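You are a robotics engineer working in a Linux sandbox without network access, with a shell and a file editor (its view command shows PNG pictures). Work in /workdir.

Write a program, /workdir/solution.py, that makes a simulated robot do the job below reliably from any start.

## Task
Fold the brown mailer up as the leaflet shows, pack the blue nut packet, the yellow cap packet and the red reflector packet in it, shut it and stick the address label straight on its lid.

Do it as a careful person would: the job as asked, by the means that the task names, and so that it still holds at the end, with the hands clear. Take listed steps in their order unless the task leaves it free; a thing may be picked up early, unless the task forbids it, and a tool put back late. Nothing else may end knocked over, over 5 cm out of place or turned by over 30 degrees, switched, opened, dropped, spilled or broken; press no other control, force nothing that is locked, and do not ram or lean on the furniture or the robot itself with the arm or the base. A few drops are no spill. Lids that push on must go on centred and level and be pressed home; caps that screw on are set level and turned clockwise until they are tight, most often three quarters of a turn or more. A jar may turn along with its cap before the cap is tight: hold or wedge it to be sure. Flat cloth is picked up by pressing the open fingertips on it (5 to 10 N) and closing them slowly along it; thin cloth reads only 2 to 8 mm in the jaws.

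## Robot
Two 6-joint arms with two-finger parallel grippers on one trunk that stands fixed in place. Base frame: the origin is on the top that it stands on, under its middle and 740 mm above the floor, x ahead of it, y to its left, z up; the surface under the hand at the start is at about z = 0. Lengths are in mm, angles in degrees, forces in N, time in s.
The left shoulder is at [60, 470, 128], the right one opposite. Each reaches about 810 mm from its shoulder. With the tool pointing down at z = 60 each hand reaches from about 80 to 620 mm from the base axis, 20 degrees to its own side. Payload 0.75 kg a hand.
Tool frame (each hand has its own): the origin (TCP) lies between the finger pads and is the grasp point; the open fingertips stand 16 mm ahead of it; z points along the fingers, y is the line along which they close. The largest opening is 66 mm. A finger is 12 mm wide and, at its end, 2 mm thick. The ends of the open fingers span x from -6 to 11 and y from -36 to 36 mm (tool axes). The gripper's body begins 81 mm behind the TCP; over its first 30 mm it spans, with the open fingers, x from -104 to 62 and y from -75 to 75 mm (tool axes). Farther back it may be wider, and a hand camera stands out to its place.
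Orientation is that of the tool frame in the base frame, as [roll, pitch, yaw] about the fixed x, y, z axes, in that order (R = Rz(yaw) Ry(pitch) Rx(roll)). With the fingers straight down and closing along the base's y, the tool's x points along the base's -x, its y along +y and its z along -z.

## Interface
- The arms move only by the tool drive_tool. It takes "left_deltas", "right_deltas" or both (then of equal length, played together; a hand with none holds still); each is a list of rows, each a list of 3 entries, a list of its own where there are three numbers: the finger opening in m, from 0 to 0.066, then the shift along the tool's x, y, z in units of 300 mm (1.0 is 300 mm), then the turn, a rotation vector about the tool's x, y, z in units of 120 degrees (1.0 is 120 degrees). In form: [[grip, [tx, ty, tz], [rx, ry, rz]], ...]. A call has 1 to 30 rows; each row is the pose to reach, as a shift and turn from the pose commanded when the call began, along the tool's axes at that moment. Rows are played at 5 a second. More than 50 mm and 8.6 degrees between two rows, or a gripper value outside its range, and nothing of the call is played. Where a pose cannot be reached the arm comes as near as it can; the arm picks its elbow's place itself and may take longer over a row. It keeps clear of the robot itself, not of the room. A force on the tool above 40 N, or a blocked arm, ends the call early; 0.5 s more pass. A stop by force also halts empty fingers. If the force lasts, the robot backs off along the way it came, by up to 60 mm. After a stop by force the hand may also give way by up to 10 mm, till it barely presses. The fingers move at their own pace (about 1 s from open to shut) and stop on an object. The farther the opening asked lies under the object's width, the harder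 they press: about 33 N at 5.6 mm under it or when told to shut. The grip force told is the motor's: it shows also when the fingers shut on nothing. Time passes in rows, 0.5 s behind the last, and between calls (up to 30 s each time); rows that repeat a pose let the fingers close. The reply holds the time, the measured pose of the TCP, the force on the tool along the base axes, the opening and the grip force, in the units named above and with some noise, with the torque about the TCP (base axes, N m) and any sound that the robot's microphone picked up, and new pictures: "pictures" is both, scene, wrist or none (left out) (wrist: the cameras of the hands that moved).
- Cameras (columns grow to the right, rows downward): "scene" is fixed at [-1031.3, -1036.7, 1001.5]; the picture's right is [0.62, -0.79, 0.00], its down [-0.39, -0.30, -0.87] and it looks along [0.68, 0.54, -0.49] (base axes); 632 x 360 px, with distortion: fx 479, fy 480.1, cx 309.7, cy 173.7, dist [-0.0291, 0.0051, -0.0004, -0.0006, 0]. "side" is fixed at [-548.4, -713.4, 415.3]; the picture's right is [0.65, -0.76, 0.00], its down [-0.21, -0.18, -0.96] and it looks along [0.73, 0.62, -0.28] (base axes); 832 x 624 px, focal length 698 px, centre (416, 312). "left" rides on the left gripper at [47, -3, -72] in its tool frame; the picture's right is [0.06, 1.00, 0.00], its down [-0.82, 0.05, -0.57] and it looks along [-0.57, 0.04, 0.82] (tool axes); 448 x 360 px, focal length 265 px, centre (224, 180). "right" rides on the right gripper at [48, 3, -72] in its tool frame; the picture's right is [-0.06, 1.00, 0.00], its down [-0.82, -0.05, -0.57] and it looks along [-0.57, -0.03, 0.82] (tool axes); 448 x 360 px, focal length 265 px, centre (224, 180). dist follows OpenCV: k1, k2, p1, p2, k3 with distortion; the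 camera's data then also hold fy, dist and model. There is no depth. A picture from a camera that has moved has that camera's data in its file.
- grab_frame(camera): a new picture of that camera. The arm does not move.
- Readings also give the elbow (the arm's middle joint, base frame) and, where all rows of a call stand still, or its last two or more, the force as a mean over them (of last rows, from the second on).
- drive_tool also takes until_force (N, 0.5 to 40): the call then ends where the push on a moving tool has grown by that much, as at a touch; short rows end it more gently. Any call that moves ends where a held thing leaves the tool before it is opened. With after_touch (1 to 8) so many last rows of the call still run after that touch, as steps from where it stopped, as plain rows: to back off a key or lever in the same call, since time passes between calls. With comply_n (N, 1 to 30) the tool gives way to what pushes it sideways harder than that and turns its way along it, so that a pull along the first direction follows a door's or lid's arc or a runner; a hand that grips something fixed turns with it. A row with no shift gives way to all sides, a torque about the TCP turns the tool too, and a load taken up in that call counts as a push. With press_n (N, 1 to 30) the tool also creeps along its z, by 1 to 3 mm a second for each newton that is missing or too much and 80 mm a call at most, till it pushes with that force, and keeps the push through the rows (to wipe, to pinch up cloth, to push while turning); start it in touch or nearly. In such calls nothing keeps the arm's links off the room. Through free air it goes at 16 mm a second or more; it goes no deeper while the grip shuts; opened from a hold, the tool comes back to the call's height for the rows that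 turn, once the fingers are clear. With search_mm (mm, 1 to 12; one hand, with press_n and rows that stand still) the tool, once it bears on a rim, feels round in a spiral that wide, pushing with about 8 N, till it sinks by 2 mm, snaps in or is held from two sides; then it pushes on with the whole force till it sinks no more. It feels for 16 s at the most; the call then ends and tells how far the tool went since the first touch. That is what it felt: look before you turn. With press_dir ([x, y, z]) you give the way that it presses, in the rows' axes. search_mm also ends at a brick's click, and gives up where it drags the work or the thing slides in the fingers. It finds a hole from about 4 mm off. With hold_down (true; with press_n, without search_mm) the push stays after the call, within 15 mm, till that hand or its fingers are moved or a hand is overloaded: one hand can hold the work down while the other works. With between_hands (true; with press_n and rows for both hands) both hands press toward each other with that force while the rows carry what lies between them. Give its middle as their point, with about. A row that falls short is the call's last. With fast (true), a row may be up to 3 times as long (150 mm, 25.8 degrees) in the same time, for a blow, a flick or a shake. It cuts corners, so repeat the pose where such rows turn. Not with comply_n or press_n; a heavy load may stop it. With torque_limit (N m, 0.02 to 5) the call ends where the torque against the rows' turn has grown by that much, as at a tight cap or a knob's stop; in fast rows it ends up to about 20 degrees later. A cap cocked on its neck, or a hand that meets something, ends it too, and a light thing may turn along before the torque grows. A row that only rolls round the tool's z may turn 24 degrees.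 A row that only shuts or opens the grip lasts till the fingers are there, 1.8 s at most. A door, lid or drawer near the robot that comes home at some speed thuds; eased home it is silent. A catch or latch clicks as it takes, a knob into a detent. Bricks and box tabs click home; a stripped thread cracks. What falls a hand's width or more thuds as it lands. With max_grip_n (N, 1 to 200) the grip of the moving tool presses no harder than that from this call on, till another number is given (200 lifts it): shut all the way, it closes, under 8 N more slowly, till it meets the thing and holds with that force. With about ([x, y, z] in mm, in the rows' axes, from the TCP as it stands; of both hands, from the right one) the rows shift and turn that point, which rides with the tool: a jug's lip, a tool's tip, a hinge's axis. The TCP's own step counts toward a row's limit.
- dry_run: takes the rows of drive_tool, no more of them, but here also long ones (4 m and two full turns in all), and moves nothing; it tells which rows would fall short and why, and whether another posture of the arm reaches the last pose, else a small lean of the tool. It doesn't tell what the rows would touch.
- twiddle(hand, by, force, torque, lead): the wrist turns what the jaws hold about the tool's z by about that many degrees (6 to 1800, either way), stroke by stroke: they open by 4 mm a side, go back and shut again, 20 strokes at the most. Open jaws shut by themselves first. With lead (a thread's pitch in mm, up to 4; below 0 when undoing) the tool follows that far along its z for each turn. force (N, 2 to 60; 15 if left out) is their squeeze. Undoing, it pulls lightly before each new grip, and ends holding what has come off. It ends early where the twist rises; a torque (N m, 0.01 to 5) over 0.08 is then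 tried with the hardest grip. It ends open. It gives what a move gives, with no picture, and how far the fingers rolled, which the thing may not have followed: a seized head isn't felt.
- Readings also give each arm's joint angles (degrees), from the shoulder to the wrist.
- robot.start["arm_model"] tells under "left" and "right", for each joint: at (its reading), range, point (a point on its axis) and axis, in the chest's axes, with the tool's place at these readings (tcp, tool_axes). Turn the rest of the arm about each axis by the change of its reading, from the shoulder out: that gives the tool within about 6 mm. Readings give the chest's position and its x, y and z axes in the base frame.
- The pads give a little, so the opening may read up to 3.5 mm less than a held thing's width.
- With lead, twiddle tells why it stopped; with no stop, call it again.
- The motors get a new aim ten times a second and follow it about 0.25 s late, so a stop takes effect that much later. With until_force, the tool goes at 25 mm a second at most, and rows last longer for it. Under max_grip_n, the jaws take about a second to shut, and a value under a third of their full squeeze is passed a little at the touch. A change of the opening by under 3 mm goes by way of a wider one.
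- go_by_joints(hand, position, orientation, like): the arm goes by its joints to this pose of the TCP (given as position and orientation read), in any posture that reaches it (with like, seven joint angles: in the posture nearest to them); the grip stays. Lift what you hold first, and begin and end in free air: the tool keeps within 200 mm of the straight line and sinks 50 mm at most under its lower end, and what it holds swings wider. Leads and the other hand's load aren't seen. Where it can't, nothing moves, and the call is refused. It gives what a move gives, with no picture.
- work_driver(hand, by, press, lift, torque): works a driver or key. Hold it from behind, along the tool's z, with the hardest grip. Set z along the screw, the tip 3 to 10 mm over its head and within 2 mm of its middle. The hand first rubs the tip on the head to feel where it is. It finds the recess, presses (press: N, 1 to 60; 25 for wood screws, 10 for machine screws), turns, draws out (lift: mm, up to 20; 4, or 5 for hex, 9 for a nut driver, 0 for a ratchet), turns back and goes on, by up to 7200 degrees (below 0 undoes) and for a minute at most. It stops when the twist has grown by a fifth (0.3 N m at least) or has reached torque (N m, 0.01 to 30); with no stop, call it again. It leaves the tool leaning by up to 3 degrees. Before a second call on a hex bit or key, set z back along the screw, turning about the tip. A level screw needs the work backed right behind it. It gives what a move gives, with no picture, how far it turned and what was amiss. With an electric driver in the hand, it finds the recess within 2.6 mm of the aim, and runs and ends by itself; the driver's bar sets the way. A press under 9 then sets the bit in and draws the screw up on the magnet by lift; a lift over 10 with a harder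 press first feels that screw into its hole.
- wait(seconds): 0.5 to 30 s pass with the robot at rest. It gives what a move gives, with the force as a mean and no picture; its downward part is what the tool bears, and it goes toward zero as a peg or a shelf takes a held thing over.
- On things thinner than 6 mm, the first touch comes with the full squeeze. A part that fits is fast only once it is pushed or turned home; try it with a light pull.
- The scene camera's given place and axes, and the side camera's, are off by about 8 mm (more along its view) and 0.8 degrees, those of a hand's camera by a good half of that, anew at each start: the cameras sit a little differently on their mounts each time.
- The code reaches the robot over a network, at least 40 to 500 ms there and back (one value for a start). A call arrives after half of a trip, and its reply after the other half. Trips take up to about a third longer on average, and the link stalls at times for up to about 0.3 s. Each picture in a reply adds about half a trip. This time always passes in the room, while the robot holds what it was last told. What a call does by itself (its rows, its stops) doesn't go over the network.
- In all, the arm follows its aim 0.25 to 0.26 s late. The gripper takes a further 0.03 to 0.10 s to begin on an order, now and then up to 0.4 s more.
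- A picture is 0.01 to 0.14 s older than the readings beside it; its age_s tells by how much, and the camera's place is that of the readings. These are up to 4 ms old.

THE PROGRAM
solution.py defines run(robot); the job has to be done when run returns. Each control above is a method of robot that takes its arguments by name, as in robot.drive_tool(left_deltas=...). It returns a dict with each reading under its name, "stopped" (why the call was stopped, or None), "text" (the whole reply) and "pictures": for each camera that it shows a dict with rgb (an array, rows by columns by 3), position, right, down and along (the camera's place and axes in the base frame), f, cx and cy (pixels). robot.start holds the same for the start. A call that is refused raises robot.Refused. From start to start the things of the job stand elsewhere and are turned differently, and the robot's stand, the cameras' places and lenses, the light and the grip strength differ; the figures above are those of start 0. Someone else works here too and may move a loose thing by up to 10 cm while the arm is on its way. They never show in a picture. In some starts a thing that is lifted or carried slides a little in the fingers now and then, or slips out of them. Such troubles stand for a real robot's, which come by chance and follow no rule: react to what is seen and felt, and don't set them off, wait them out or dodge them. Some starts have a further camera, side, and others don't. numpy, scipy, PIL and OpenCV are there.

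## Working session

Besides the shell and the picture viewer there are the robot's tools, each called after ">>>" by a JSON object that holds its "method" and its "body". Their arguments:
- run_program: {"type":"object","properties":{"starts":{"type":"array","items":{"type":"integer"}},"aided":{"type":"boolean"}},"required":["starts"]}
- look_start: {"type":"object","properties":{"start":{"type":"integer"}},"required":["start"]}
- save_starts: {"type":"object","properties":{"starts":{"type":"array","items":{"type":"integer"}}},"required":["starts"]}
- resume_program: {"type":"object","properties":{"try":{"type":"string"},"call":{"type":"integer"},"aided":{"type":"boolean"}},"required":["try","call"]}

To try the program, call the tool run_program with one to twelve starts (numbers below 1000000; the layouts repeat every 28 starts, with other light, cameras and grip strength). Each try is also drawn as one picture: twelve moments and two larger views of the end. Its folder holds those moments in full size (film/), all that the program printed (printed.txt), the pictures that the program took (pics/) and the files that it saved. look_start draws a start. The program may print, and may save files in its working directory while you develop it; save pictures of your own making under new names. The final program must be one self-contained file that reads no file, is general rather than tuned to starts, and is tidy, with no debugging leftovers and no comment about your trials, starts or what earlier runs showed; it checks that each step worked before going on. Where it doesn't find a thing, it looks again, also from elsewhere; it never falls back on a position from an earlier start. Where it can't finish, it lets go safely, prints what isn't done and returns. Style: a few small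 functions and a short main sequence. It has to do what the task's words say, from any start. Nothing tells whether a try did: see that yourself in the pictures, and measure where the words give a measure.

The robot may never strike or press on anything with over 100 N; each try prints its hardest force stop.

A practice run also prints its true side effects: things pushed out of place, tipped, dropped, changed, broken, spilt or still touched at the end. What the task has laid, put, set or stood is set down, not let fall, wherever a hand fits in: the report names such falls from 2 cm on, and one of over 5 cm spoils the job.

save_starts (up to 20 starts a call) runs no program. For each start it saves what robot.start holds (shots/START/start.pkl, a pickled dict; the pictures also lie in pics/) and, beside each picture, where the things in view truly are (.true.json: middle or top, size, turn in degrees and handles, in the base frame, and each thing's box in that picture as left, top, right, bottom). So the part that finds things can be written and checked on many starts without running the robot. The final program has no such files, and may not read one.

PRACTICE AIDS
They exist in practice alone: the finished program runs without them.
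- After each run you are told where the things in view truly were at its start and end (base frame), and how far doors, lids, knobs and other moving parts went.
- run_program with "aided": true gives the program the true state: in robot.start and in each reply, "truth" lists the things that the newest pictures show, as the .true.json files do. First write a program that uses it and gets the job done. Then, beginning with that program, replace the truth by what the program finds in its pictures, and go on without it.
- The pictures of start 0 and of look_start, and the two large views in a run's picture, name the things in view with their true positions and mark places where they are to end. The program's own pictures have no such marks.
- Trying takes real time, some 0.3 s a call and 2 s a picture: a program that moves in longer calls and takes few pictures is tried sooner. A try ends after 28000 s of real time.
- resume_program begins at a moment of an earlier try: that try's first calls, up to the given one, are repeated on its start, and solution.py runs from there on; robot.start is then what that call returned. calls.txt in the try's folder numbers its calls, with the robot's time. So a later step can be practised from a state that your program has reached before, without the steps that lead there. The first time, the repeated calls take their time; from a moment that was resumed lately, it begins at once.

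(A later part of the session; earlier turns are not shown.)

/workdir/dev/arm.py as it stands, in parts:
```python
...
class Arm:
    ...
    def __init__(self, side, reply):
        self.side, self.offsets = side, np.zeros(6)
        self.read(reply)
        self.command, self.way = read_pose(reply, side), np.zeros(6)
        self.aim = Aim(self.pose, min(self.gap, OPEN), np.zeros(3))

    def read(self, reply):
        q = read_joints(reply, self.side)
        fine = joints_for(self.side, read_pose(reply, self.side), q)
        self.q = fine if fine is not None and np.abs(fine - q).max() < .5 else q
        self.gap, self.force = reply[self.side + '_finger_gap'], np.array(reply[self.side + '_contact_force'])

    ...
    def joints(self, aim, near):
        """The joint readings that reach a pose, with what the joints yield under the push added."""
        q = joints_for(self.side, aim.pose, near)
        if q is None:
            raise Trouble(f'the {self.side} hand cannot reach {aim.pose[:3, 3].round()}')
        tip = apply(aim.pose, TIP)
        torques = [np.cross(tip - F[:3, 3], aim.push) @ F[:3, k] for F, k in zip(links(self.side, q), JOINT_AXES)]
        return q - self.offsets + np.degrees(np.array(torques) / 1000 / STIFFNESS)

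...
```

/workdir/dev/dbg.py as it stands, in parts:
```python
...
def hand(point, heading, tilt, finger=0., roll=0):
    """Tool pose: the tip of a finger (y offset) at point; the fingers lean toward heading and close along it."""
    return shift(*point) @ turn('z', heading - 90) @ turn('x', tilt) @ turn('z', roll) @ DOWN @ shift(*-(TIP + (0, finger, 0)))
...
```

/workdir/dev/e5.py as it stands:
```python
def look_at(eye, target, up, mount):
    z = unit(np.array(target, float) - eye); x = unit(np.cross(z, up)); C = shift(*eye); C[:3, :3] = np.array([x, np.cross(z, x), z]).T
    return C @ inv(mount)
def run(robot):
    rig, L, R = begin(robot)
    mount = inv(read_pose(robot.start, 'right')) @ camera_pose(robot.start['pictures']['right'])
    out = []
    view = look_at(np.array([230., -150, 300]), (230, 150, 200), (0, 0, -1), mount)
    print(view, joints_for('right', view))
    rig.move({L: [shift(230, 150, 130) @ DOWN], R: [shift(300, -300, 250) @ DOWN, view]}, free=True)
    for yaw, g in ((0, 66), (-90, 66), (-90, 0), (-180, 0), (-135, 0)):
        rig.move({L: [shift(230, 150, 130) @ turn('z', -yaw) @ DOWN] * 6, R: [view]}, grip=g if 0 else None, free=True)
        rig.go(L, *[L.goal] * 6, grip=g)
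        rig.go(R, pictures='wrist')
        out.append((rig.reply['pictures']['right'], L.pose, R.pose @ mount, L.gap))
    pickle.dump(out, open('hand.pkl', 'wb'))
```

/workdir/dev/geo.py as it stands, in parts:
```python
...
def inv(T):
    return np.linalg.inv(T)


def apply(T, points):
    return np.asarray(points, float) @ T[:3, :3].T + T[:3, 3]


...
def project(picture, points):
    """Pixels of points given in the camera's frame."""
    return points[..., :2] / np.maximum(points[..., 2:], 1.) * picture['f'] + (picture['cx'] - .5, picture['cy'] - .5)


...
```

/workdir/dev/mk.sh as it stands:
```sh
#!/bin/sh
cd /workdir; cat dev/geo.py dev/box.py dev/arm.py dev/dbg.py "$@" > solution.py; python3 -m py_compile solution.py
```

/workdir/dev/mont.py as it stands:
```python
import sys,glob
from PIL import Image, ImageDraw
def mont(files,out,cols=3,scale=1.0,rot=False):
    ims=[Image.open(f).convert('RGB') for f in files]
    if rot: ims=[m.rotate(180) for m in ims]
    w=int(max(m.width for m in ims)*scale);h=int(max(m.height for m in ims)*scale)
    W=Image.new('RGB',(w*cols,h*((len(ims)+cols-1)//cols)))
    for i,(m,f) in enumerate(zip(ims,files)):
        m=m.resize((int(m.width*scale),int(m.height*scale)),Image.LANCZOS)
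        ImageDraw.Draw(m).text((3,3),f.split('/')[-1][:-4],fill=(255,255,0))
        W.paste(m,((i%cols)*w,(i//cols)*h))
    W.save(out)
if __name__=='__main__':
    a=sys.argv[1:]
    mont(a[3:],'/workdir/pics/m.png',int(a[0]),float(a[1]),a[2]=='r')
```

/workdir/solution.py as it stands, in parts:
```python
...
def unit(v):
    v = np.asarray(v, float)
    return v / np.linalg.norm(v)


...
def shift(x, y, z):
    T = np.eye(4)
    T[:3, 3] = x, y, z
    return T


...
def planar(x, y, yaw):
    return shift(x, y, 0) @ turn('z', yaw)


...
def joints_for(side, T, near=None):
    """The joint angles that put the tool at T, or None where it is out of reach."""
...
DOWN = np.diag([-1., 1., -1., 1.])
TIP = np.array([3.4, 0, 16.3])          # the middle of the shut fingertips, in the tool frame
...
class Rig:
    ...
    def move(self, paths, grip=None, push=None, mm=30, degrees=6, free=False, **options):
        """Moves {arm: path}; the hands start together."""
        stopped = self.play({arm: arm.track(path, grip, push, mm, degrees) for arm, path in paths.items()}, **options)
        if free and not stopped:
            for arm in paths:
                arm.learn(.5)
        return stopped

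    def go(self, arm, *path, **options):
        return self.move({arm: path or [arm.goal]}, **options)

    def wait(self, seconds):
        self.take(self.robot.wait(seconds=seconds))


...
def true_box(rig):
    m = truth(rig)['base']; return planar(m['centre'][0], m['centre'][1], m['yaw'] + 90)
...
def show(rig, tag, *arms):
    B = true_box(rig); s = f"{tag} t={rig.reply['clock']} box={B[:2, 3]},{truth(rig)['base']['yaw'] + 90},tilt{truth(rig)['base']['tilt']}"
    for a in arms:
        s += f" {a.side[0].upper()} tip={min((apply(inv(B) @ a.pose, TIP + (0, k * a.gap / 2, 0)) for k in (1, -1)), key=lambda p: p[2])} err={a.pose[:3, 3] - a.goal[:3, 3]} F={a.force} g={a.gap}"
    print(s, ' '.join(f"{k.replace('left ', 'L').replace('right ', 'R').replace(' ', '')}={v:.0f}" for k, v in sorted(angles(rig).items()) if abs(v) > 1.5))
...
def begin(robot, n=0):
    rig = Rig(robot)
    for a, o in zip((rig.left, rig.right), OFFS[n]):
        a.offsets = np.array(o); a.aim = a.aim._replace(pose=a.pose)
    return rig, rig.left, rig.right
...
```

>>> {"method": "run_program", "body": {"starts": [0], "aided": true}}

```text
start 0: the program crashed; ended at 25 s after 10 calls; force stops 0; side effects: none; picture: runs/010_start0/film.png
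truly, at the start (base frame, mm): brown mailer middle [102.0, 191.0, 2.0], turned -83.0 degrees; blue nut packet middle [17.0, -185.0, 20.0], turned 3.0 degrees; brown mailer inside top [106.0, 192.0, 3.0], turned -83.0 degrees; yellow cap packet middle [28.0, -265.0, 20.0], turned 7.0 degrees; red reflector packet middle [120.0, -217.0, 20.0], turned -83.0 degrees; address label middle [217.0, -209.0, 87.0], turned -85.0 degrees; brown mailer right lid wing middle [284.0, 103.0, 2.0], turned to 0.0 degrees (shut 90.0, open 0.0); brown mailer right back ear middle [200.0, 82.0, 2.0], turned to 0.0 degrees (shut 90.0, open 0.0); brown mailer right inner wall middle [124.0, -1.0, 2.0], turned to 0.0 degrees (shut 90.0, open 0.0); label feeder middle [260.0, -206.0, 49.0], turned -85.0 degrees; brown mailer right wall top middle [120.0, 31.0, 2.0], turned to 0.0 degrees (shut 90.0, open 0.0); brown mailer right outer wall middle [116.0, 64.0, 2.0], turned to -0.0 degrees (shut 90.0, open 0.0); brown mailer lid middle [271.0, 211.0, 2.0], turned to -0.0 degrees (shut 90.0, open 0.0); mailer leaflet middle [520.0, 153.0, 133.0], turned -94.0 degrees; brown mailer back wall middle [187.0, 201.0, 2.0], turned to -0.0 degrees (shut 90.0, open 0.0); brown mailer tuck flap middle [351.0, 220.0, 2.0], turned to -0.0 degrees (shut 90.0, open 0.0)
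truly, at the end (base frame, mm): brown mailer middle [102.0, 191.0, 2.0], turned -83.0 degrees; blue nut packet middle [17.0, -185.0, 20.0], turned 3.0 degrees; brown mailer inside top [106.0, 192.0, 3.0], turned -83.0 degrees; yellow cap packet middle [28.0, -265.0, 20.0], turned 7.0 degrees; red reflector packet middle [120.0, -217.0, 20.0], turned -83.0 degrees; address label middle [217.0, -209.0, 87.0], turned -85.0 degrees; brown mailer back wall middle [187.0, 201.0, 2.0], turned to -0.0 degrees (shut 90.0, open 0.0); brown mailer lid middle [271.0, 211.0, 2.0], turned to -0.0 degrees (shut 90.0, open 0.0); brown mailer right lid wing middle [284.0, 103.0, 2.0], turned to 0.0 degrees (shut 90.0, open 0.0); brown mailer right back ear middle [200.0, 82.0, 2.0], turned to 0.0 degrees (shut 90.0, open 0.0); brown mailer tuck flap middle [351.0, 220.0, 2.0], turned to -0.0 degrees (shut 90.0, open 0.0); brown mailer right outer wall middle [116.0, 64.0, 2.0], turned to -0.0 degrees (shut 90.0, open 0.0); brown mailer right wall top middle [120.0, 31.0, 2.0], turned to 0.0 degrees (shut 90.0, open 0.0); brown mailer left lid wing middle [259.0, 319.0, 2.0], turned to 0.0 degrees (shut 90.0, open 0.0); brown mailer left back ear middle [172.0, 320.0, 2.0], turned to 0.0 degrees (shut 90.0, open 0.0); brown mailer right inner wall middle [124.0, -1.0, 2.0], turned to 0.0 degrees (shut 90.0, open 0.0)
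truly, parts that move: brown mailer right lid wing turns from 90 (shut) to 0 (open) degrees: 0 at the start, 0 to 0 on the way, 0 at the end; brown mailer right back ear turns from 90 (shut) to 0 (open) degrees: 0 at the start, 0 to 0 on the way, 0 at the end; brown mailer right inner wall turns from 90 (shut) to 0 (open) degrees: 0 at the start, 0 to 0 on the way, 0 at the end; brown mailer right wall top turns from 90 (shut) to 0 (open) degrees: 0 at the start, 0 to 0 on the way, 0 at the end; brown mailer right outer wall turns from 90 (shut) to 0 (open) degrees: -0 at the start, -0 to -0 on the way, -0 at the end; brown mailer lid turns from 90 (shut) to 0 (open) degrees: -0 at the start, -0 to -0 on the way, -0 at the end; brown mailer back wall turns from 90 (shut) to 0 (open) degrees: -0 at the start, -0 to -0 on the way, -0 at the end; brown mailer tuck flap turns from 90 (shut) to 0 (open) degrees: -0 at the start, -0 to -0 on the way, -0 at the end
[[  0.1  -1.   -0.  230.3]
 [ -0.8  -0.    0.6 -68.6]
 [ -0.6  -0.   -0.8 270.6]
 [  0.    0.    0.    1. ]] [ 58.9  -5.6  95.8  21.   59.2 -40.3]
Traceback (most recent call last):
  File "solution.py", line 361, in run
    rig.move({L: [shift(230, 150, 130) @ turn('z', -yaw) @ DOWN] * 6, R: [view]}, grip=g if 0 else None, free=True)
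    ~~~~~~~~^^^^^^^^^^^^^^^^^^^^^^^^^^^^^^^^^^^^^^^^^^^^^^^^^^^^^^^^^^^^^^^^^^^^^^^^^^^^^^^^^^^^^^^^^^^^^^^^^^^^^^^
  File "solution.py", line 315, in move
    stopped = self.play({arm: arm.track(path, grip, push, mm, degrees) for arm, path in paths.items()}, **options)
  File "solution.py", line 287, in play
    plans[arm] = aims, arm.commands(aims)
                       ~~~~~~~~~~~~^^^^^^
  File "solution.py", line 242, in commands
    last, q = q, self.joints(aim, q)
                 ~~~~~~~~~~~^^^^^^^^
  File "solution.py", line 233, in joints
    raise Trouble(f'the {self.side} hand cannot reach {aim.pose[:3, 3].round()}')
<run_path>.Trouble: the left hand cannot reach [230. 150. 130.]
```

```bash
cd /workdir; sed -i "s/turn('z', -yaw)/turn('z', yaw)/; s/(-180, 0), (-135, 0)/(-180, 0), (0, 0)/" dev/e5.py; dev/mk.sh dev/e5.py
```

```text
(no output)
```

>>> {"method": "run_program", "body": {"starts": [0], "aided": true}}

```text
start 0: the program ran to its end; ended at 45 s after 17 calls; force stops 0; side effects: none; picture: runs/011_start0/film.png
truly, at the start (base frame, mm): brown mailer middle [102.0, 191.0, 2.0], turned -83.0 degrees; blue nut packet middle [17.0, -185.0, 20.0], turned 3.0 degrees; brown mailer inside top [106.0, 192.0, 3.0], turned -83.0 degrees; yellow cap packet middle [28.0, -265.0, 20.0], turned 7.0 degrees; red reflector packet middle [120.0, -217.0, 20.0], turned -83.0 degrees; address label middle [217.0, -209.0, 87.0], turned -85.0 degrees; brown mailer right lid wing middle [284.0, 103.0, 2.0], turned to 0.0 degrees (shut 90.0, open 0.0); brown mailer right back ear middle [200.0, 82.0, 2.0], turned to 0.0 degrees (shut 90.0, open 0.0); brown mailer right inner wall middle [124.0, -1.0, 2.0], turned to 0.0 degrees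 (shut 90.0, open 0.0); label feeder middle [260.0, -206.0, 49.0], turned -85.0 degrees; brown mailer right wall top middle [120.0, 31.0, 2.0], turned to 0.0 degrees (shut 90.0, open 0.0); brown mailer right outer wall middle [116.0, 64.0, 2.0], turned to -0.0 degrees (shut 90.0, open 0.0); brown mailer lid middle [271.0, 211.0, 2.0], turned to -0.0 degrees (shut 90.0, open 0.0); mailer leaflet middle [520.0, 153.0, 133.0], turned -94.0 degrees; brown mailer back wall middle [187.0, 201.0, 2.0], turned to -0.0 degrees (shut 90.0, open 0.0); brown mailer tuck flap middle [351.0, 220.0, 2.0], turned to -0.0 degrees (shut 90.0, open 0.0)
truly, at the end (base frame, mm): brown mailer middle [102.0, 191.0, 2.0], turned -83.0 degrees; blue nut packet middle [17.0, -185.0, 20.0], turned 3.0 degrees; brown mailer inside top [106.0, 192.0, 3.0], turned -83.0 degrees; yellow cap packet middle [28.0, -265.0, 20.0], turned 7.0 degrees; red reflector packet middle [120.0, -217.0, 20.0], turned -83.0 degrees; address label middle [217.0, -209.0, 87.0], turned -85.0 degrees; brown mailer back wall middle [187.0, 201.0, 2.0], turned to -0.0 degrees (shut 90.0, open 0.0); brown mailer lid middle [271.0, 211.0, 2.0], turned to -0.0 degrees (shut 90.0, open 0.0); brown mailer right lid wing middle [284.0, 103.0, 2.0], turned to 0.0 degrees (shut 90.0, open 0.0); brown mailer right back ear middle [200.0, 82.0, 2.0], turned to 0.0 degrees (shut 90.0, open 0.0); brown mailer tuck flap middle [351.0, 220.0, 2.0], turned to -0.0 degrees (shut 90.0, open 0.0); brown mailer right outer wall middle [116.0, 64.0, 2.0], turned to -0.0 degrees (shut 90.0, open 0.0); brown mailer right wall top middle [120.0, 31.0, 2.0], turned to 0.0 degrees (shut 90.0, open 0.0); brown mailer left lid wing middle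 [259.0, 319.0, 2.0], turned to 0.0 degrees (shut 90.0, open 0.0); brown mailer left back ear middle [172.0, 320.0, 2.0], turned to 0.0 degrees (shut 90.0, open 0.0); brown mailer right inner wall middle [124.0, -1.0, 2.0], turned to 0.0 degrees (shut 90.0, open 0.0)
truly, parts that move: brown mailer right lid wing turns from 90 (shut) to 0 (open) degrees: 0 at the start, 0 to 0 on the way, 0 at the end; brown mailer right back ear turns from 90 (shut) to 0 (open) degrees: 0 at the start, 0 to 0 on the way, 0 at the end; brown mailer right inner wall turns from 90 (shut) to 0 (open) degrees: 0 at the start, 0 to 0 on the way, 0 at the end; brown mailer right wall top turns from 90 (shut) to 0 (open) degrees: 0 at the start, 0 to 0 on the way, 0 at the end; brown mailer right outer wall turns from 90 (shut) to 0 (open) degrees: -0 at the start, -0 to -0 on the way, -0 at the end; brown mailer lid turns from 90 (shut) to 0 (open) degrees: -0 at the start, -0 to -0 on the way, -0 at the end; brown mailer back wall turns from 90 (shut) to 0 (open) degrees: -0 at the start, -0 to -0 on the way, -0 at the end; brown mailer tuck flap turns from 90 (shut) to 0 (open) degrees: -0 at the start, -0 to -0 on the way, -0 at the end
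[[  0.1  -1.   -0.  230.3]
 [ -0.8  -0.    0.6 -68.6]
 [ -0.6  -0.   -0.8 270.6]
 [  0.    0.    0.    1. ]] [ 58.9  -5.6  95.8  21.   59.2 -40.3]
```

```bash
cd /workdir; ls runs/011_start0/pics/*right.png; python3 dev/mont.py 3 1.2 r $(ls runs/011_start0/pics/*right.png | tail -5)
```

```text
runs/011_start0/pics/000_right.png
runs/011_start0/pics/005_right.png
runs/011_start0/pics/010_right.png
runs/011_start0/pics/014_right.png
runs/011_start0/pics/018_right.png
runs/011_start0/pics/023_right.png
```

View /workdir/pics/m.png

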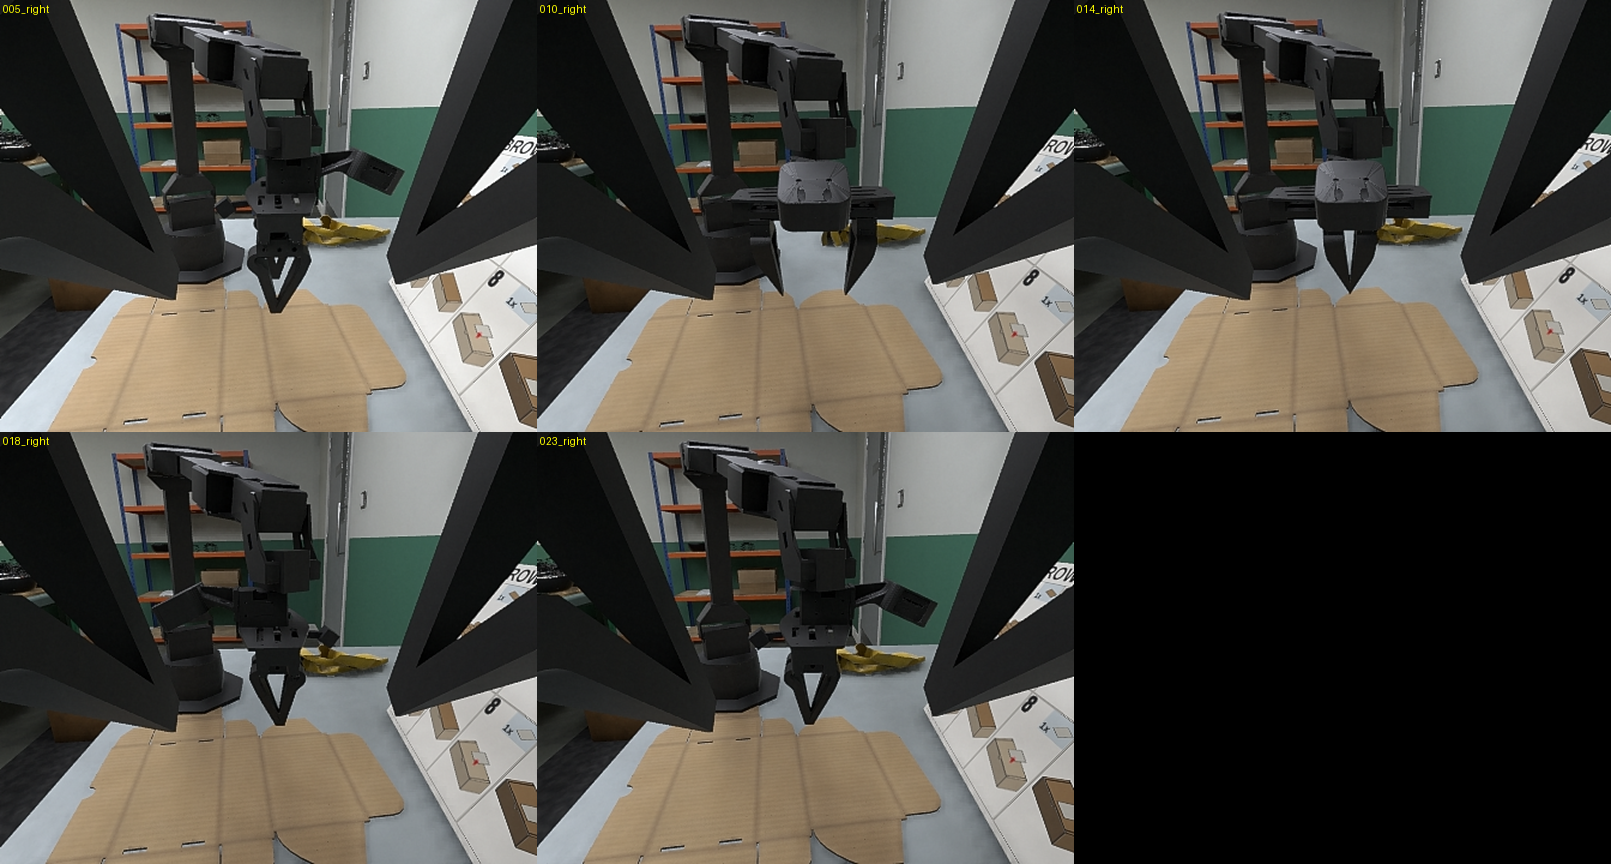

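```bash
cd /workdir; cat > dev/t.py <<'E'
exec(open('dev/geo.py').read())
import pickle
D=pickle.load(open('runs/011_start0/hand.pkl','rb'))
outs=[]
s=3
for k,ax in ((4,0),(1,1),(2,1)):
    pic,P,C,g=D[k]
    u,z=np.meshgrid(np.arange(-120*s,90*s)/s,np.arange(-220*s,30*s)/s)
    pts=np.zeros(u.shape+(3,)); pts[...,ax]=u; pts[...,2]=z
    px=project(pic,apply(inv(C)@P,pts)).astype('f4')
    im=cv2.remap(np.ascontiguousarray(pic['rgb'][...,::-1]),px[...,0],px[...,1],cv2.INTER_CUBIC)
    im=(255*(im/255.)**.55).astype('u1'); o=im.copy()
    for a in range(-120,90,20): cv2.line(o,((a+120)*s,0),((a+120)*s,999),(0,0,255),1); cv2.putText(o,str(a),((a+120)*s+2,12),0,.4,(0,0,255))
    for a in range(-220,30,20): cv2.line(o,(0,(a+220)*s),(999,(a+220)*s),(0,0,255),1); cv2.putText(o,str(a),(0,(a+220)*s-2),0,.4,(0,0,255))
    outs.append(cv2.addWeighted(im,.5,o,.5,0))
cv2.imwrite('pics/m.png',np.hstack(outs))
E
python3 dev/t.py
```

```text
(no output)
```

View /workdir/pics/m.png

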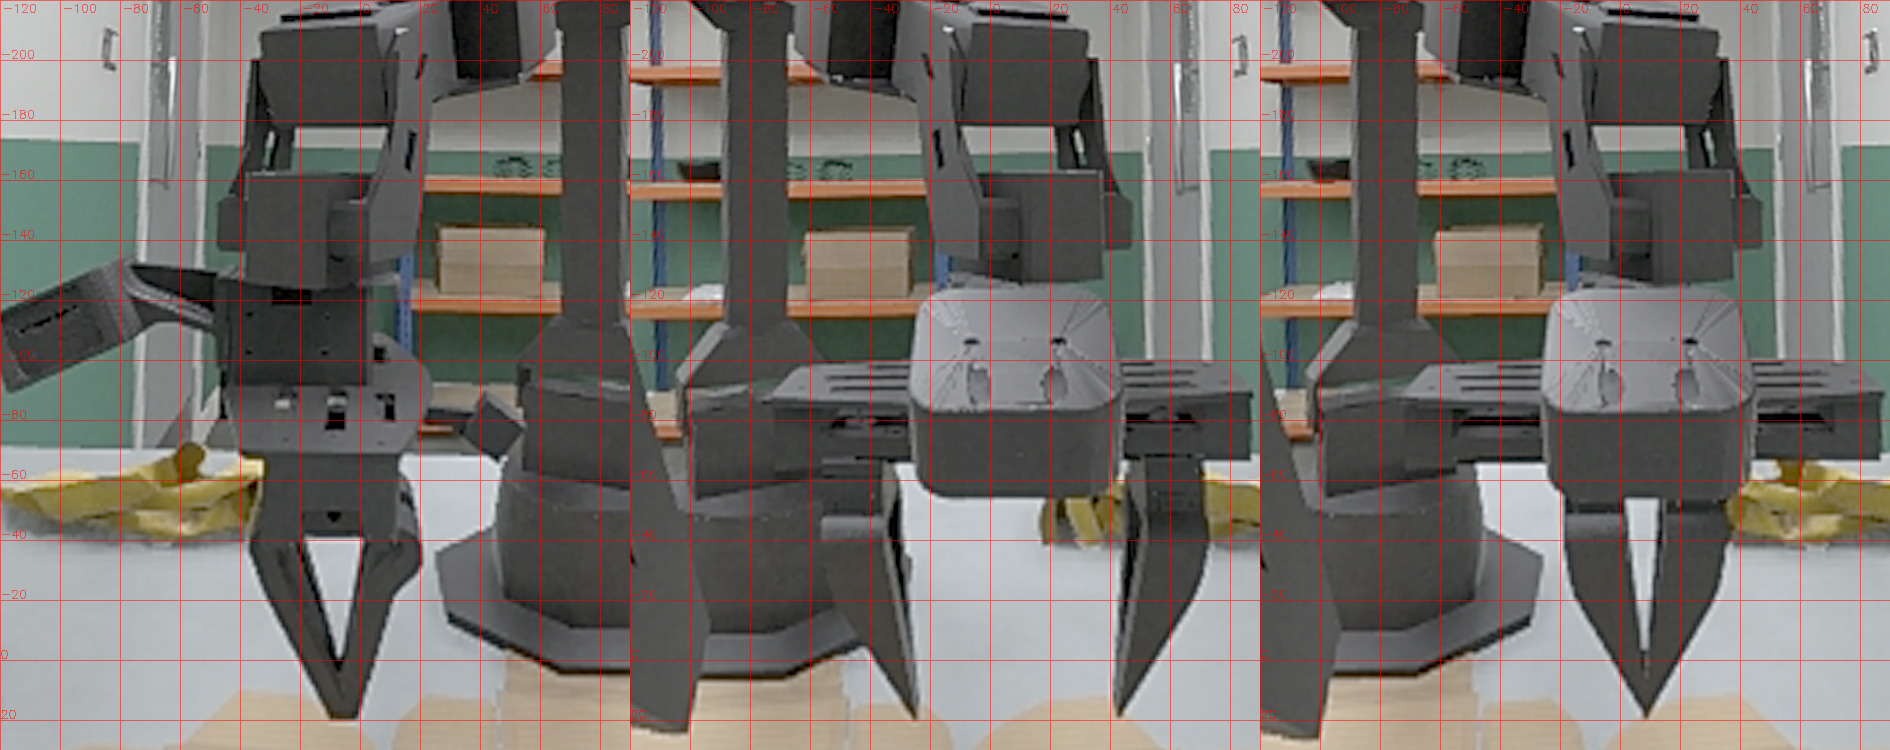

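```bash
cd /workdir
cat > dev/e6.py <<'E'
def at(H, a, r, off=0.):
    a = np.radians(a)
    return apply(H, (r * np.cos(a) + off * np.sin(a), 0, 1.5 + r * np.sin(a) - off * np.cos(a)))
def run(robot):
    rig, L, R = begin(robot)
    B = true_box(rig)
    hold = lambda z: B @ hand((10, -135, z), 90, 0, roll=0)
    H = B @ planar(-56.5, 60, 180); length = 59
    heading = np.degrees(np.arctan2(-H[1, 0], -H[0, 0]))
    def scoop(p, tilt=6, g=66): return hand(p, heading, tilt, finger=-g / 2, roll=0)
    def radial(a): return unit(at(H, a, 0) - at(H, a, 1))
    def polar(g=66):
        p = apply(inv(H) @ L.pose, TIP + (0, -g / 2, 0)); return np.round([np.degrees(np.arctan2(p[2] - 1.5, p[0])), np.hypot(p[0], p[2] - 1.5)], 1)
    print(joints_for('left', scoop(at(H, 0, 65))), joints_for('right', hold(0)), apply(inv(H) @ scoop(at(H, 0, 65)), [TIP + (0, k * 33, 0) for k in (1, -1)]))
    up = np.array([0, 0, 1.])
    rig.move({L: [shift(200, 250, 220) @ DOWN, scoop(at(H, 0, 66) + up * 100)], R: [shift(300, -150, 250) @ DOWN, hold(100)]}, free=True)
    rig.move({L: [scoop(at(H, 0, 66) + up * 12)], R: [hold(18)]}, mm=12, free=True, pictures='wrist'); show(rig, 'near', L, R)
    rig.go(R, hold(4), (hold(4), (0, 0, -16)), mm=4); show(rig, 'hold', R)
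    rig.go(L, scoop(at(H, 0, 66)), (scoop(at(H, 0, 66) - up), -4 * up), mm=3); show(rig, 'touch', L)
    rig.go(L, (scoop(at(H, 0, 59) - up), -3 * up), (scoop(at(H, 0, 59) - up), -3 * up + 9 * radial(0)), mm=3); show(rig, 'push', L); print(polar())
    for a in (0, 4, 10, 20, 30, 40):
        rig.go(L, (scoop(at(H, a, 59)), 9 * radial(a)), mm=2); show(rig, f'lift{a}', L); print(polar())
    rig.go(L, (scoop(at(H, 38, 60)), 0 * up), scoop(at(H, 25, 70), 15), mm=5, pictures='wrist'); show(rig, 'rel', L)
    last = 10
    for top in (70, 90, 110, 130, 150, 165):
        tilt = lambda b: np.interp(b, (40, 100), (35, 0))
        rig.go(L, scoop(at(H, last, 70, 3), tilt(last)), scoop(at(H, last, 48, 3), tilt(last)), mm=10) if top == 70 else 0
        rig.go(L, *[scoop(at(H, b, 48, 2), tilt(b)) for b in range(last, top + 1, 5)], mm=8); show(rig, f'fold{top}', L)
        last = max(top - 70, 15)
        rig.go(L, *[scoop(at(H, b, 48, 2), tilt(b)) for b in range(top, last - 1, -10)], mm=10); show(rig, f'rel', L)
        rig.wait(4); show(rig, 'wait')
    rig.go(L, pictures='wrist')
    for i in range(2): rig.wait(25); show(rig, 'wait')
E
dev/mk.sh dev/e6.py; python3 - <<'E'
src=open('/workdir/solution.py').read(); exec(src)
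B=planar(102,191,7); H = B @ planar(-56.5, 60, 180)
for roll in (0,180):
  for f in (33,-33):
    T=hand(at(H,0,65),7,6,finger=f,roll=roll); print(roll,f,joints_for('left',T), apply(inv(H)@T,[TIP+(0,k*33,0) for k in (1,-1)]).ravel())
print(joints_for('right',B @ hand((10, -135, 0), 90, 0, roll=0)))
E
```

```text
0 33 [-119.9    2.1  133.1    6.4   48.6  -41.3] [ 65.    0.    1.5 130.6   0.   -5.4]
0 -33 [-107.7   -4.5  139.5    7.4   47.8  -29.8] [-0.6  0.   8.4 65.   0.   1.5]
180 33 [-108.3   -5.6  140.7    7.3   47.7  149.6] [65.  -0.   1.5 -0.6 -0.   8.4]
180 -33 [-120.7    1.2  134.2    6.3   48.4  137.9] [130.6  -0.   -5.4  65.   -0.    1.5]
[82.3 42.9 64.9  0.  72.3 75.3]
```

>>> {"method": "run_program", "body": {"starts": [0], "aided": true}}

```text
start 0: the program ran to its end; ended at 157 s after 34 calls; force stops 0; side effects: spares box right side is still touched; spares box right inner is still touched; picture: runs/012_start0/film.png
truly, at the start (base frame, mm): brown mailer middle [102.0, 191.0, 2.0], turned -83.0 degrees; blue nut packet middle [17.0, -185.0, 20.0], turned 3.0 degrees; brown mailer inside top [106.0, 192.0, 3.0], turned -83.0 degrees; yellow cap packet middle [28.0, -265.0, 20.0], turned 7.0 degrees; red reflector packet middle [120.0, -217.0, 20.0], turned -83.0 degrees; address label middle [217.0, -209.0, 87.0], turned -85.0 degrees; brown mailer right lid wing middle [284.0, 103.0, 2.0], turned to 0.0 degrees (shut 90.0, open 0.0); brown mailer right back ear middle [200.0, 82.0, 2.0], turned to 0.0 degrees (shut 90.0, open 0.0); brown mailer right inner wall middle [124.0, -1.0, 2.0], turned to 0.0 degrees (shut 90.0, open 0.0); label feeder middle [260.0, -206.0, 49.0], turned -85.0 degrees; brown mailer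 right wall top middle [120.0, 31.0, 2.0], turned to 0.0 degrees (shut 90.0, open 0.0); brown mailer right outer wall middle [116.0, 64.0, 2.0], turned to -0.0 degrees (shut 90.0, open 0.0); brown mailer lid middle [271.0, 211.0, 2.0], turned to -0.0 degrees (shut 90.0, open 0.0); mailer leaflet middle [520.0, 153.0, 133.0], turned -94.0 degrees; brown mailer back wall middle [187.0, 201.0, 2.0], turned to -0.0 degrees (shut 90.0, open 0.0); brown mailer tuck flap middle [351.0, 220.0, 2.0], turned to -0.0 degrees (shut 90.0, open 0.0)
truly, at the end (base frame, mm): brown mailer middle [106.0, 192.0, 2.0], turned -85.0 degrees; blue nut packet middle [17.0, -185.0, 20.0], turned 3.0 degrees; brown mailer inside top [110.0, 192.0, 3.0], turned -85.0 degrees; yellow cap packet middle [28.0, -265.0, 20.0], turned 7.0 degrees; red reflector packet middle [120.0, -217.0, 20.0], turned -83.0 degrees; address label middle [217.0, -209.0, 87.0], turned -85.0 degrees; brown mailer right outer wall middle [118.0, 64.0, 2.0], turned to 0.0 degrees (shut 90.0, open 0.0); brown mailer right wall top middle [121.0, 32.0, 2.0], turned to -0.5 degrees (shut 90.0, open 0.0); brown mailer right inner wall middle [124.0, 0.0, 2.0], turned to 0.5 degrees (shut 90.0, open 0.0); brown mailer right back ear middle [201.0, 81.0, 2.0], turned to 1.2 degrees (shut 90.0, open 0.0); brown mailer right front ear middle [33.0, 65.0, 3.0], turned to 1.2 degrees (shut 90.0, open 0.0); brown mailer front wall middle [20.0, 184.0, 2.0], turned to 1.0 degrees (shut 90.0, open 0.0); brown mailer left outer wall middle [94.0, 319.0, 2.0], turned to 0.0 degrees (shut 90.0, open 0.0); brown mailer left front ear middle [10.0, 303.0, 2.0], turned to -0.0 degrees (shut 90.0, open 0.0); brown mailer left wall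 top middle [91.0, 352.0, 2.0], turned to -0.1 degrees (shut 90.0, open 0.0); brown mailer back wall middle [192.0, 200.0, 2.0], turned to 0.0 degrees (shut 90.0, open 0.0)
truly, parts that move: brown mailer right lid wing turns from 90 (shut) to 0 (open) degrees: 0 at the start, 0 to 0 on the way, 0 at the end; brown mailer right back ear turns from 90 (shut) to 0 (open) degrees: 0 at the start, 0 to 1.4 on the way, 1.2 at the end; brown mailer right inner wall turns from 90 (shut) to 0 (open) degrees: 0 at the start, 0 to 0.7 on the way, 0.5 at the end; brown mailer right wall top turns from 90 (shut) to 0 (open) degrees: 0 at the start, -0.6 to 0 on the way, -0.5 at the end; brown mailer right outer wall turns from 90 (shut) to 0 (open) degrees: -0 at the start, -0 to 1.1 on the way, 0 at the end; brown mailer lid turns from 90 (shut) to 0 (open) degrees: -0 at the start, -0 to -0 on the way, -0 at the end; brown mailer back wall turns from 90 (shut) to 0 (open) degrees: -0 at the start, -0 to -0 on the way, 0 at the end; brown mailer tuck flap turns from 90 (shut) to 0 (open) degrees: -0 at the start, -0 to -0 on the way, -0 at the end
   60.5   -0.4] err=[ 4.2  2.9 -1.4] F=[-4.5 -1.1 -3.2] g=66.0 
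[-2.1 54.1]
lift4 t=17.5 box=[106. 192.],5.0,tilt1 L tip=[-116.1   58.6    3.1] err=[ 4.7  3.  -1.9] F=[-3.   0.8 -2.9] g=66.0 
[ 1.8 53.4]
lift10 t=19.2 box=[106. 192.],5.0,tilt0 L tip=[-113.2   56.6    8.8] err=[ 6.9  1.4 -2.1] F=[ 0.2  0.4 -1.8] g=66.0 
[ 8.2 51.1]
lift20 t=21.3 box=[106. 192.],5.0,tilt0 L tip=[-110.6   56.8   20.4] err=[ 6.9  1.7 -0.7] F=[ 0.1  0.  -2.8] g=66.0 
[21.5 51.6]
lift30 t=23.4 box=[106. 192.],5.0,tilt0 L tip=[-106.4   57.2   28.3] err=[ 6.7  1.8 -2. ] F=[-0.2 -0.1 -2.6] g=66.0 
[31.5 51.3]
lift40 t=25.4 box=[106. 192.],5.0,tilt0 L tip=[-100.7   57.3   36.8] err=[ 6.5  1.7 -2. ] F=[ 0.4 -0.4 -3.1] g=66.0 
[42.9 51.9]
rel t=27.8 box=[106. 192.],5.0,tilt0 L tip=[-125.8   53.4   31.4] err=[ 0.4 -1.6  0.4] F=[1.  1.6 0.2] g=66.0 
fold70 t=33.7 box=[106. 192.],5.0,tilt0 L tip=[-80.6  55.8  45.4] err=[ 0.1 -0.9 -0.3] F=[-1.8 -2.6  0.4] g=66.0 
rel t=36.2 box=[106. 192.],5.0,tilt0 L tip=[-108.3   53.6   16.6] err=[ 0.4 -1.8  0.5] F=[1.9 1.  0.7] g=66.0 
wait t=41.0 box=[106. 192.],5.0,tilt0 
fold90 t=45.1 box=[106. 192.],5.0,tilt0 L tip=[-64.1  56.2  49.9] err=[ 0.6 -1.1  0.5] F=[-1.1 -2.5 -1.1] g=66.0 
rel t=48.4 box=[106. 192.],5.0,tilt0 L tip=[-108.6   54.6   17.1] err=[-0.1 -0.9  1. ] F=[1.2 2.  0.8] g=66.0 
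wait t=53.3 box=[106. 192.],5.0,tilt0 
fold110 t=58.0 box=[106. 192.],5.0,tilt0 L tip=[-47.7  56.5  48.4] err=[ 0.5 -1.2  1.2] F=[ 1.  -1.3  0.2] g=66.0 
rel t=61.4 box=[106. 192.],5.0,tilt0 L tip=[-101.6   54.8   32.8] err=[-0.7 -1.2  1.9] F=[ 0.6  2.1 -0.3] g=66.0 
wait t=66.3 box=[106. 192.],5.0,tilt0 
fold130 t=71.0 box=[106. 192.],5.0,tilt0 L tip=[-33.4  57.6  40.7] err=[-0.1 -0.7  1.2] F=[ 1.  -0.3  1.8] g=66.0 
rel t=74.3 box=[106. 192.],5.0,tilt0 L tip=[-88.3  55.4  43.5] err=[-0.  -0.9  1.5] F=[ 1.1  2.3 -1. ] g=66.0 
wait t=79.1 box=[106. 192.],5.0,tilt0 
fold150 t=83.8 box=[106. 192.],5.0,tilt0 L tip=[44.  60.8 28.6] err=[ 0.2 -0.2  1.4] F=[-0.3  0.   1.7] g=66.0 
rel t=86.7 box=[106. 192.],5.0,tilt0 L tip=[-71.4  55.9  49. ] err=[ 1.6 -0.8  0.7] F=[ 0.   2.1 -0.5] g=66.0 
wait t=91.6 box=[106. 192.],5.0,tilt0 
fold165 t=96.1 box=[106. 192.],5.0,tilt0 L tip=[-15.7  58.   18.1] err=[ 1.2 -0.6  2.3] F=[-0.4 -0.1  1.1] g=66.0 
rel t=98.7 box=[106. 192.],5.0,tilt0 L tip=[-60.4  56.2  50.2] err=[ 0.1 -1.2  0.8] F=[ 1.3  0.2 -1.9] g=66.0 
wait t=103.6 box=[106. 192.],5.0,tilt0 
wait t=130.7 box=[106. 192.],5.0,tilt0 
wait t=156.5 box=[106. 192.],5.0,tilt0
```

```bash
cd /workdir; cat runs/012_start0/printed.txt | cut -c1-200 | head -36
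```

```text
[-107.7   -4.5  139.5    7.4   47.8  -29.8] [82.3 42.9 64.9  0.  72.3 75.3] [[-0.6  0.   8.4]
 [65.   0.   1.5]]
near t=8.0 box=[102. 191.],7.0,tilt0 L tip=[-123.1   59.    15.1] err=[-0.7 -0.8  1.8] F=[-0.6 -0.5  1.5] g=66.0 R tip=[   9.8 -166.3   16.9] err=[-0.6  1.7 -1. ] F=[1.1 0.6 1.4] g=66.0 
hold t=10.8 box=[102. 191.],7.0,tilt0 R tip=[  10.7 -102.2    2.5] err=[ 0.7  0.1 -1.5] F=[-1.2  0.6 19.5] g=65.5 
touch t=12.9 box=[102. 191.],7.0,tilt0 L tip=[-121.5   61.    -0.6] err=[ 0.8  1.1 -0.9] F=[ 1.6 -0.9  1. ] g=66.0 
push t=15.0 box=[104. 192.],6.0,tilt0 L tip=[-115.3   59.7   -0.9] err=[ 2.8  2.2 -1. ] F=[-5.6 -1.3  0.5] g=66.0 
[-2.5 55.7]
lift0 t=16.1 box=[105. 192.],6.0,tilt0 L tip=[-114.8   60.5   -0.4] err=[ 4.2  2.9 -1.4] F=[-4.5 -1.1 -3.2] g=66.0 
[-2.1 54.1]
lift4 t=17.5 box=[106. 192.],5.0,tilt1 L tip=[-116.1   58.6    3.1] err=[ 4.7  3.  -1.9] F=[-3.   0.8 -2.9] g=66.0 
[ 1.8 53.4]
lift10 t=19.2 box=[106. 192.],5.0,tilt0 L tip=[-113.2   56.6    8.8] err=[ 6.9  1.4 -2.1] F=[ 0.2  0.4 -1.8] g=66.0 
[ 8.2 51.1]
lift20 t=21.3 box=[106. 192.],5.0,tilt0 L tip=[-110.6   56.8   20.4] err=[ 6.9  1.7 -0.7] F=[ 0.1  0.  -2.8] g=66.0 
[21.5 51.6]
lift30 t=23.4 box=[106. 192.],5.0,tilt0 L tip=[-106.4   57.2   28.3] err=[ 6.7  1.8 -2. ] F=[-0.2 -0.1 -2.6] g=66.0 
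[31.5 51.3]
lift40 t=25.4 box=[106. 192.],5.0,tilt0 L tip=[-100.7   57.3   36.8] err=[ 6.5  1.7 -2. ] F=[ 0.4 -0.4 -3.1] g=66.0 
[42.9 51.9]
rel t=27.8 box=[106. 192.],5.0,tilt0 L tip=[-125.8   53.4   31.4] err=[ 0.4 -1.6  0.4] F=[1.  1.6 0.2] g=66.0 
fold70 t=33.7 box=[106. 192.],5.0,tilt0 L tip=[-80.6  55.8  45.4] err=[ 0.1 -0.9 -0.3] F=[-1.8 -2.6  0.4] g=66.0 
rel t=36.2 box=[106. 192.],5.0,tilt0 L tip=[-108.3   53.6   16.6] err=[ 0.4 -1.8  0.5] F=[1.9 1.  0.7] g=66.0 
wait t=41.0 box=[106. 192.],5.0,tilt0 
fold90 t=45.1 box=[106. 192.],5.0,tilt0 L tip=[-64.1  56.2  49.9] err=[ 0.6 -1.1  0.5] F=[-1.1 -2.5 -1.1] g=66.0 
rel t=48.4 box=[106. 192.],5.0,tilt0 L tip=[-108.6   54.6   17.1] err=[-0.1 -0.9  1. ] F=[1.2 2.  0.8] g=66.0 
wait t=53.3 box=[106. 192.],5.0,tilt0 
fold110 t=58.0 box=[106. 192.],5.0,tilt0 L tip=[-47.7  56.5  48.4] err=[ 0.5 -1.2  1.2] F=[ 1.  -1.3  0.2] g=66.0 
rel t=61.4 box=[106. 192.],5.0,tilt0 L tip=[-101.6   54.8   32.8] err=[-0.7 -1.2  1.9] F=[ 0.6  2.1 -0.3] g=66.0 
wait t=66.3 box=[106. 192.],5.0,tilt0 
fold130 t=71.0 box=[106. 192.],5.0,tilt0 L tip=[-33.4  57.6  40.7] err=[-0.1 -0.7  1.2] F=[ 1.  -0.3  1.8] g=66.0 
rel t=74.3 box=[106. 192.],5.0,tilt0 L tip=[-88.3  55.4  43.5] err=[-0.  -0.9  1.5] F=[ 1.1  2.3 -1. ] g=66.0 
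wait t=79.1 box=[106. 192.],5.0,tilt0 
fold150 t=83.8 box=[106. 192.],5.0,tilt0 L tip=[44.  60.8 28.6] err=[ 0.2 -0.2  1.4] F=[-0.3  0.   1.7] g=66.0 
rel t=86.7 box=[106. 192.],5.0,tilt0 L tip=[-71.4  55.9  49. ] err=[ 1.6 -0.8  0.7] F=[ 0.   2.1 -0.5] g=66.0 
wait t=91.6 box=[106. 192.],5.0,tilt0 
fold165 t=96.1 box=[106. 192.],5.0,tilt0 L tip=[-15.7  58.   18.1] err=[ 1.2 -0.6  2.3] F=[-0.4 -0.1  1.1] g=66.0 
```

```bash
cd /workdir; python3 - <<'E'
s=open('dev/arm.py').read()
s=s.replace("""        tip = apply(aim.pose, TIP)
""","""        tip = apply(aim.pose, TIP + (0, self.bearing, 0))
""")
s=s.replace("self.side, self.offsets = side, np.zeros(6)","self.side, self.offsets, self.bearing = side, np.zeros(6), 0.")
open('dev/arm.py','w').write(s)
s=open('dev/dbg.py').read()
s+='''def at(H, a, r, off=0.):
    a = np.radians(a)
    return apply(H, (r * np.cos(a) + off * np.sin(a), 0, 1.5 + r * np.sin(a) - off * np.cos(a)))
UP = np.array([0, 0, 1.])
'''
open('dev/dbg.py','w').write(s)
E
cat > dev/e7.py <<'E'
def run(robot):
    rig, L, R = begin(robot)
    B = true_box(rig)
    H = B @ planar(-56.5, 45, 180); length = 59
    def span(tilt, g, x=-3., z=3.): return H @ hand((x, 0, z), 180, tilt, finger=g / 2)
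    def tips(): print('   tips', apply(inv(H) @ L.pose, [TIP + (0, k * L.gap / 2, 0) for k in (1, -1)]).ravel(), rig.reply['left_gripper_force'])
    rig.go(L, shift(200, 250, 220) @ DOWN, span(1.7, 66, z=100), free=True)
    rig.go(L, span(1.7, 66, z=10), mm=12, free=True, pictures='wrist'); show(rig, 'near', L); tips()
    L.bearing = 32
    rig.go(L, span(1.7, 66), (span(1.7, 66), -18 * UP), mm=3); show(rig, 'press', L); tips()
    rig.go(L, *[span(1.7, 62)] * 6, grip=45, max_grip_n=8); show(rig, 'close', L); tips()
    for a in (4, 10, 20, 35, 50):
        rig.go(L, span(-a, 62), degrees=3); show(rig, f'roll{a}', L); tips()
    rig.go(L, pictures='wrist')
    rig.go(L, *[span(-50, 66)] * 3, (span(-50, 66), 0 * UP), span(-40, 66, z=15), grip=66, max_grip_n=200); show(rig, 'rel', L)
    L.bearing = 0
    rig.go(L, span(0, 66, z=70)); show(rig, 'up', L)
    def pinch(a, depth=10): return H @ hand(at(np.eye(4), a, depth), 180, 90 - a)
    rig.go(L, span(20, 66, x=-3, z=70), span(0, 66, x=-3, z=20), span(0, 66, x=-3, z=8), mm=8); show(rig, 'straddle', L); tips()
    rig.go(L, *[(span(0, g, x=-3, z=8), 0 * UP, g) for g in range(66, 5, -4)]); show(rig, 'closed', L); tips()
    for top in (90, 105, 120, 135, 148):
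        rig.go(L, *[pinch(90, 8)] * 4, grip=0)
        rig.go(L, *[(pinch(a, 8), -4 * UP) for a in range(90, top + 1, 3)]); show(rig, f'fold{top}', L)
        rig.go(L, *[(pinch(a, 8), -0 * UP) for a in range(top, top - 21, -5)], grip=30)
        rig.go(L, *[pinch(90, 8)] * 2, grip=66); show(rig, f'rel{top}', L)
    rig.go(L, pinch(90, 90), pictures='wrist'); show(rig, 'off', L)
    for i in range(2): rig.wait(25); show(rig, 'wait')
E
dev/mk.sh dev/e7.py
```

```text
(no output)
```

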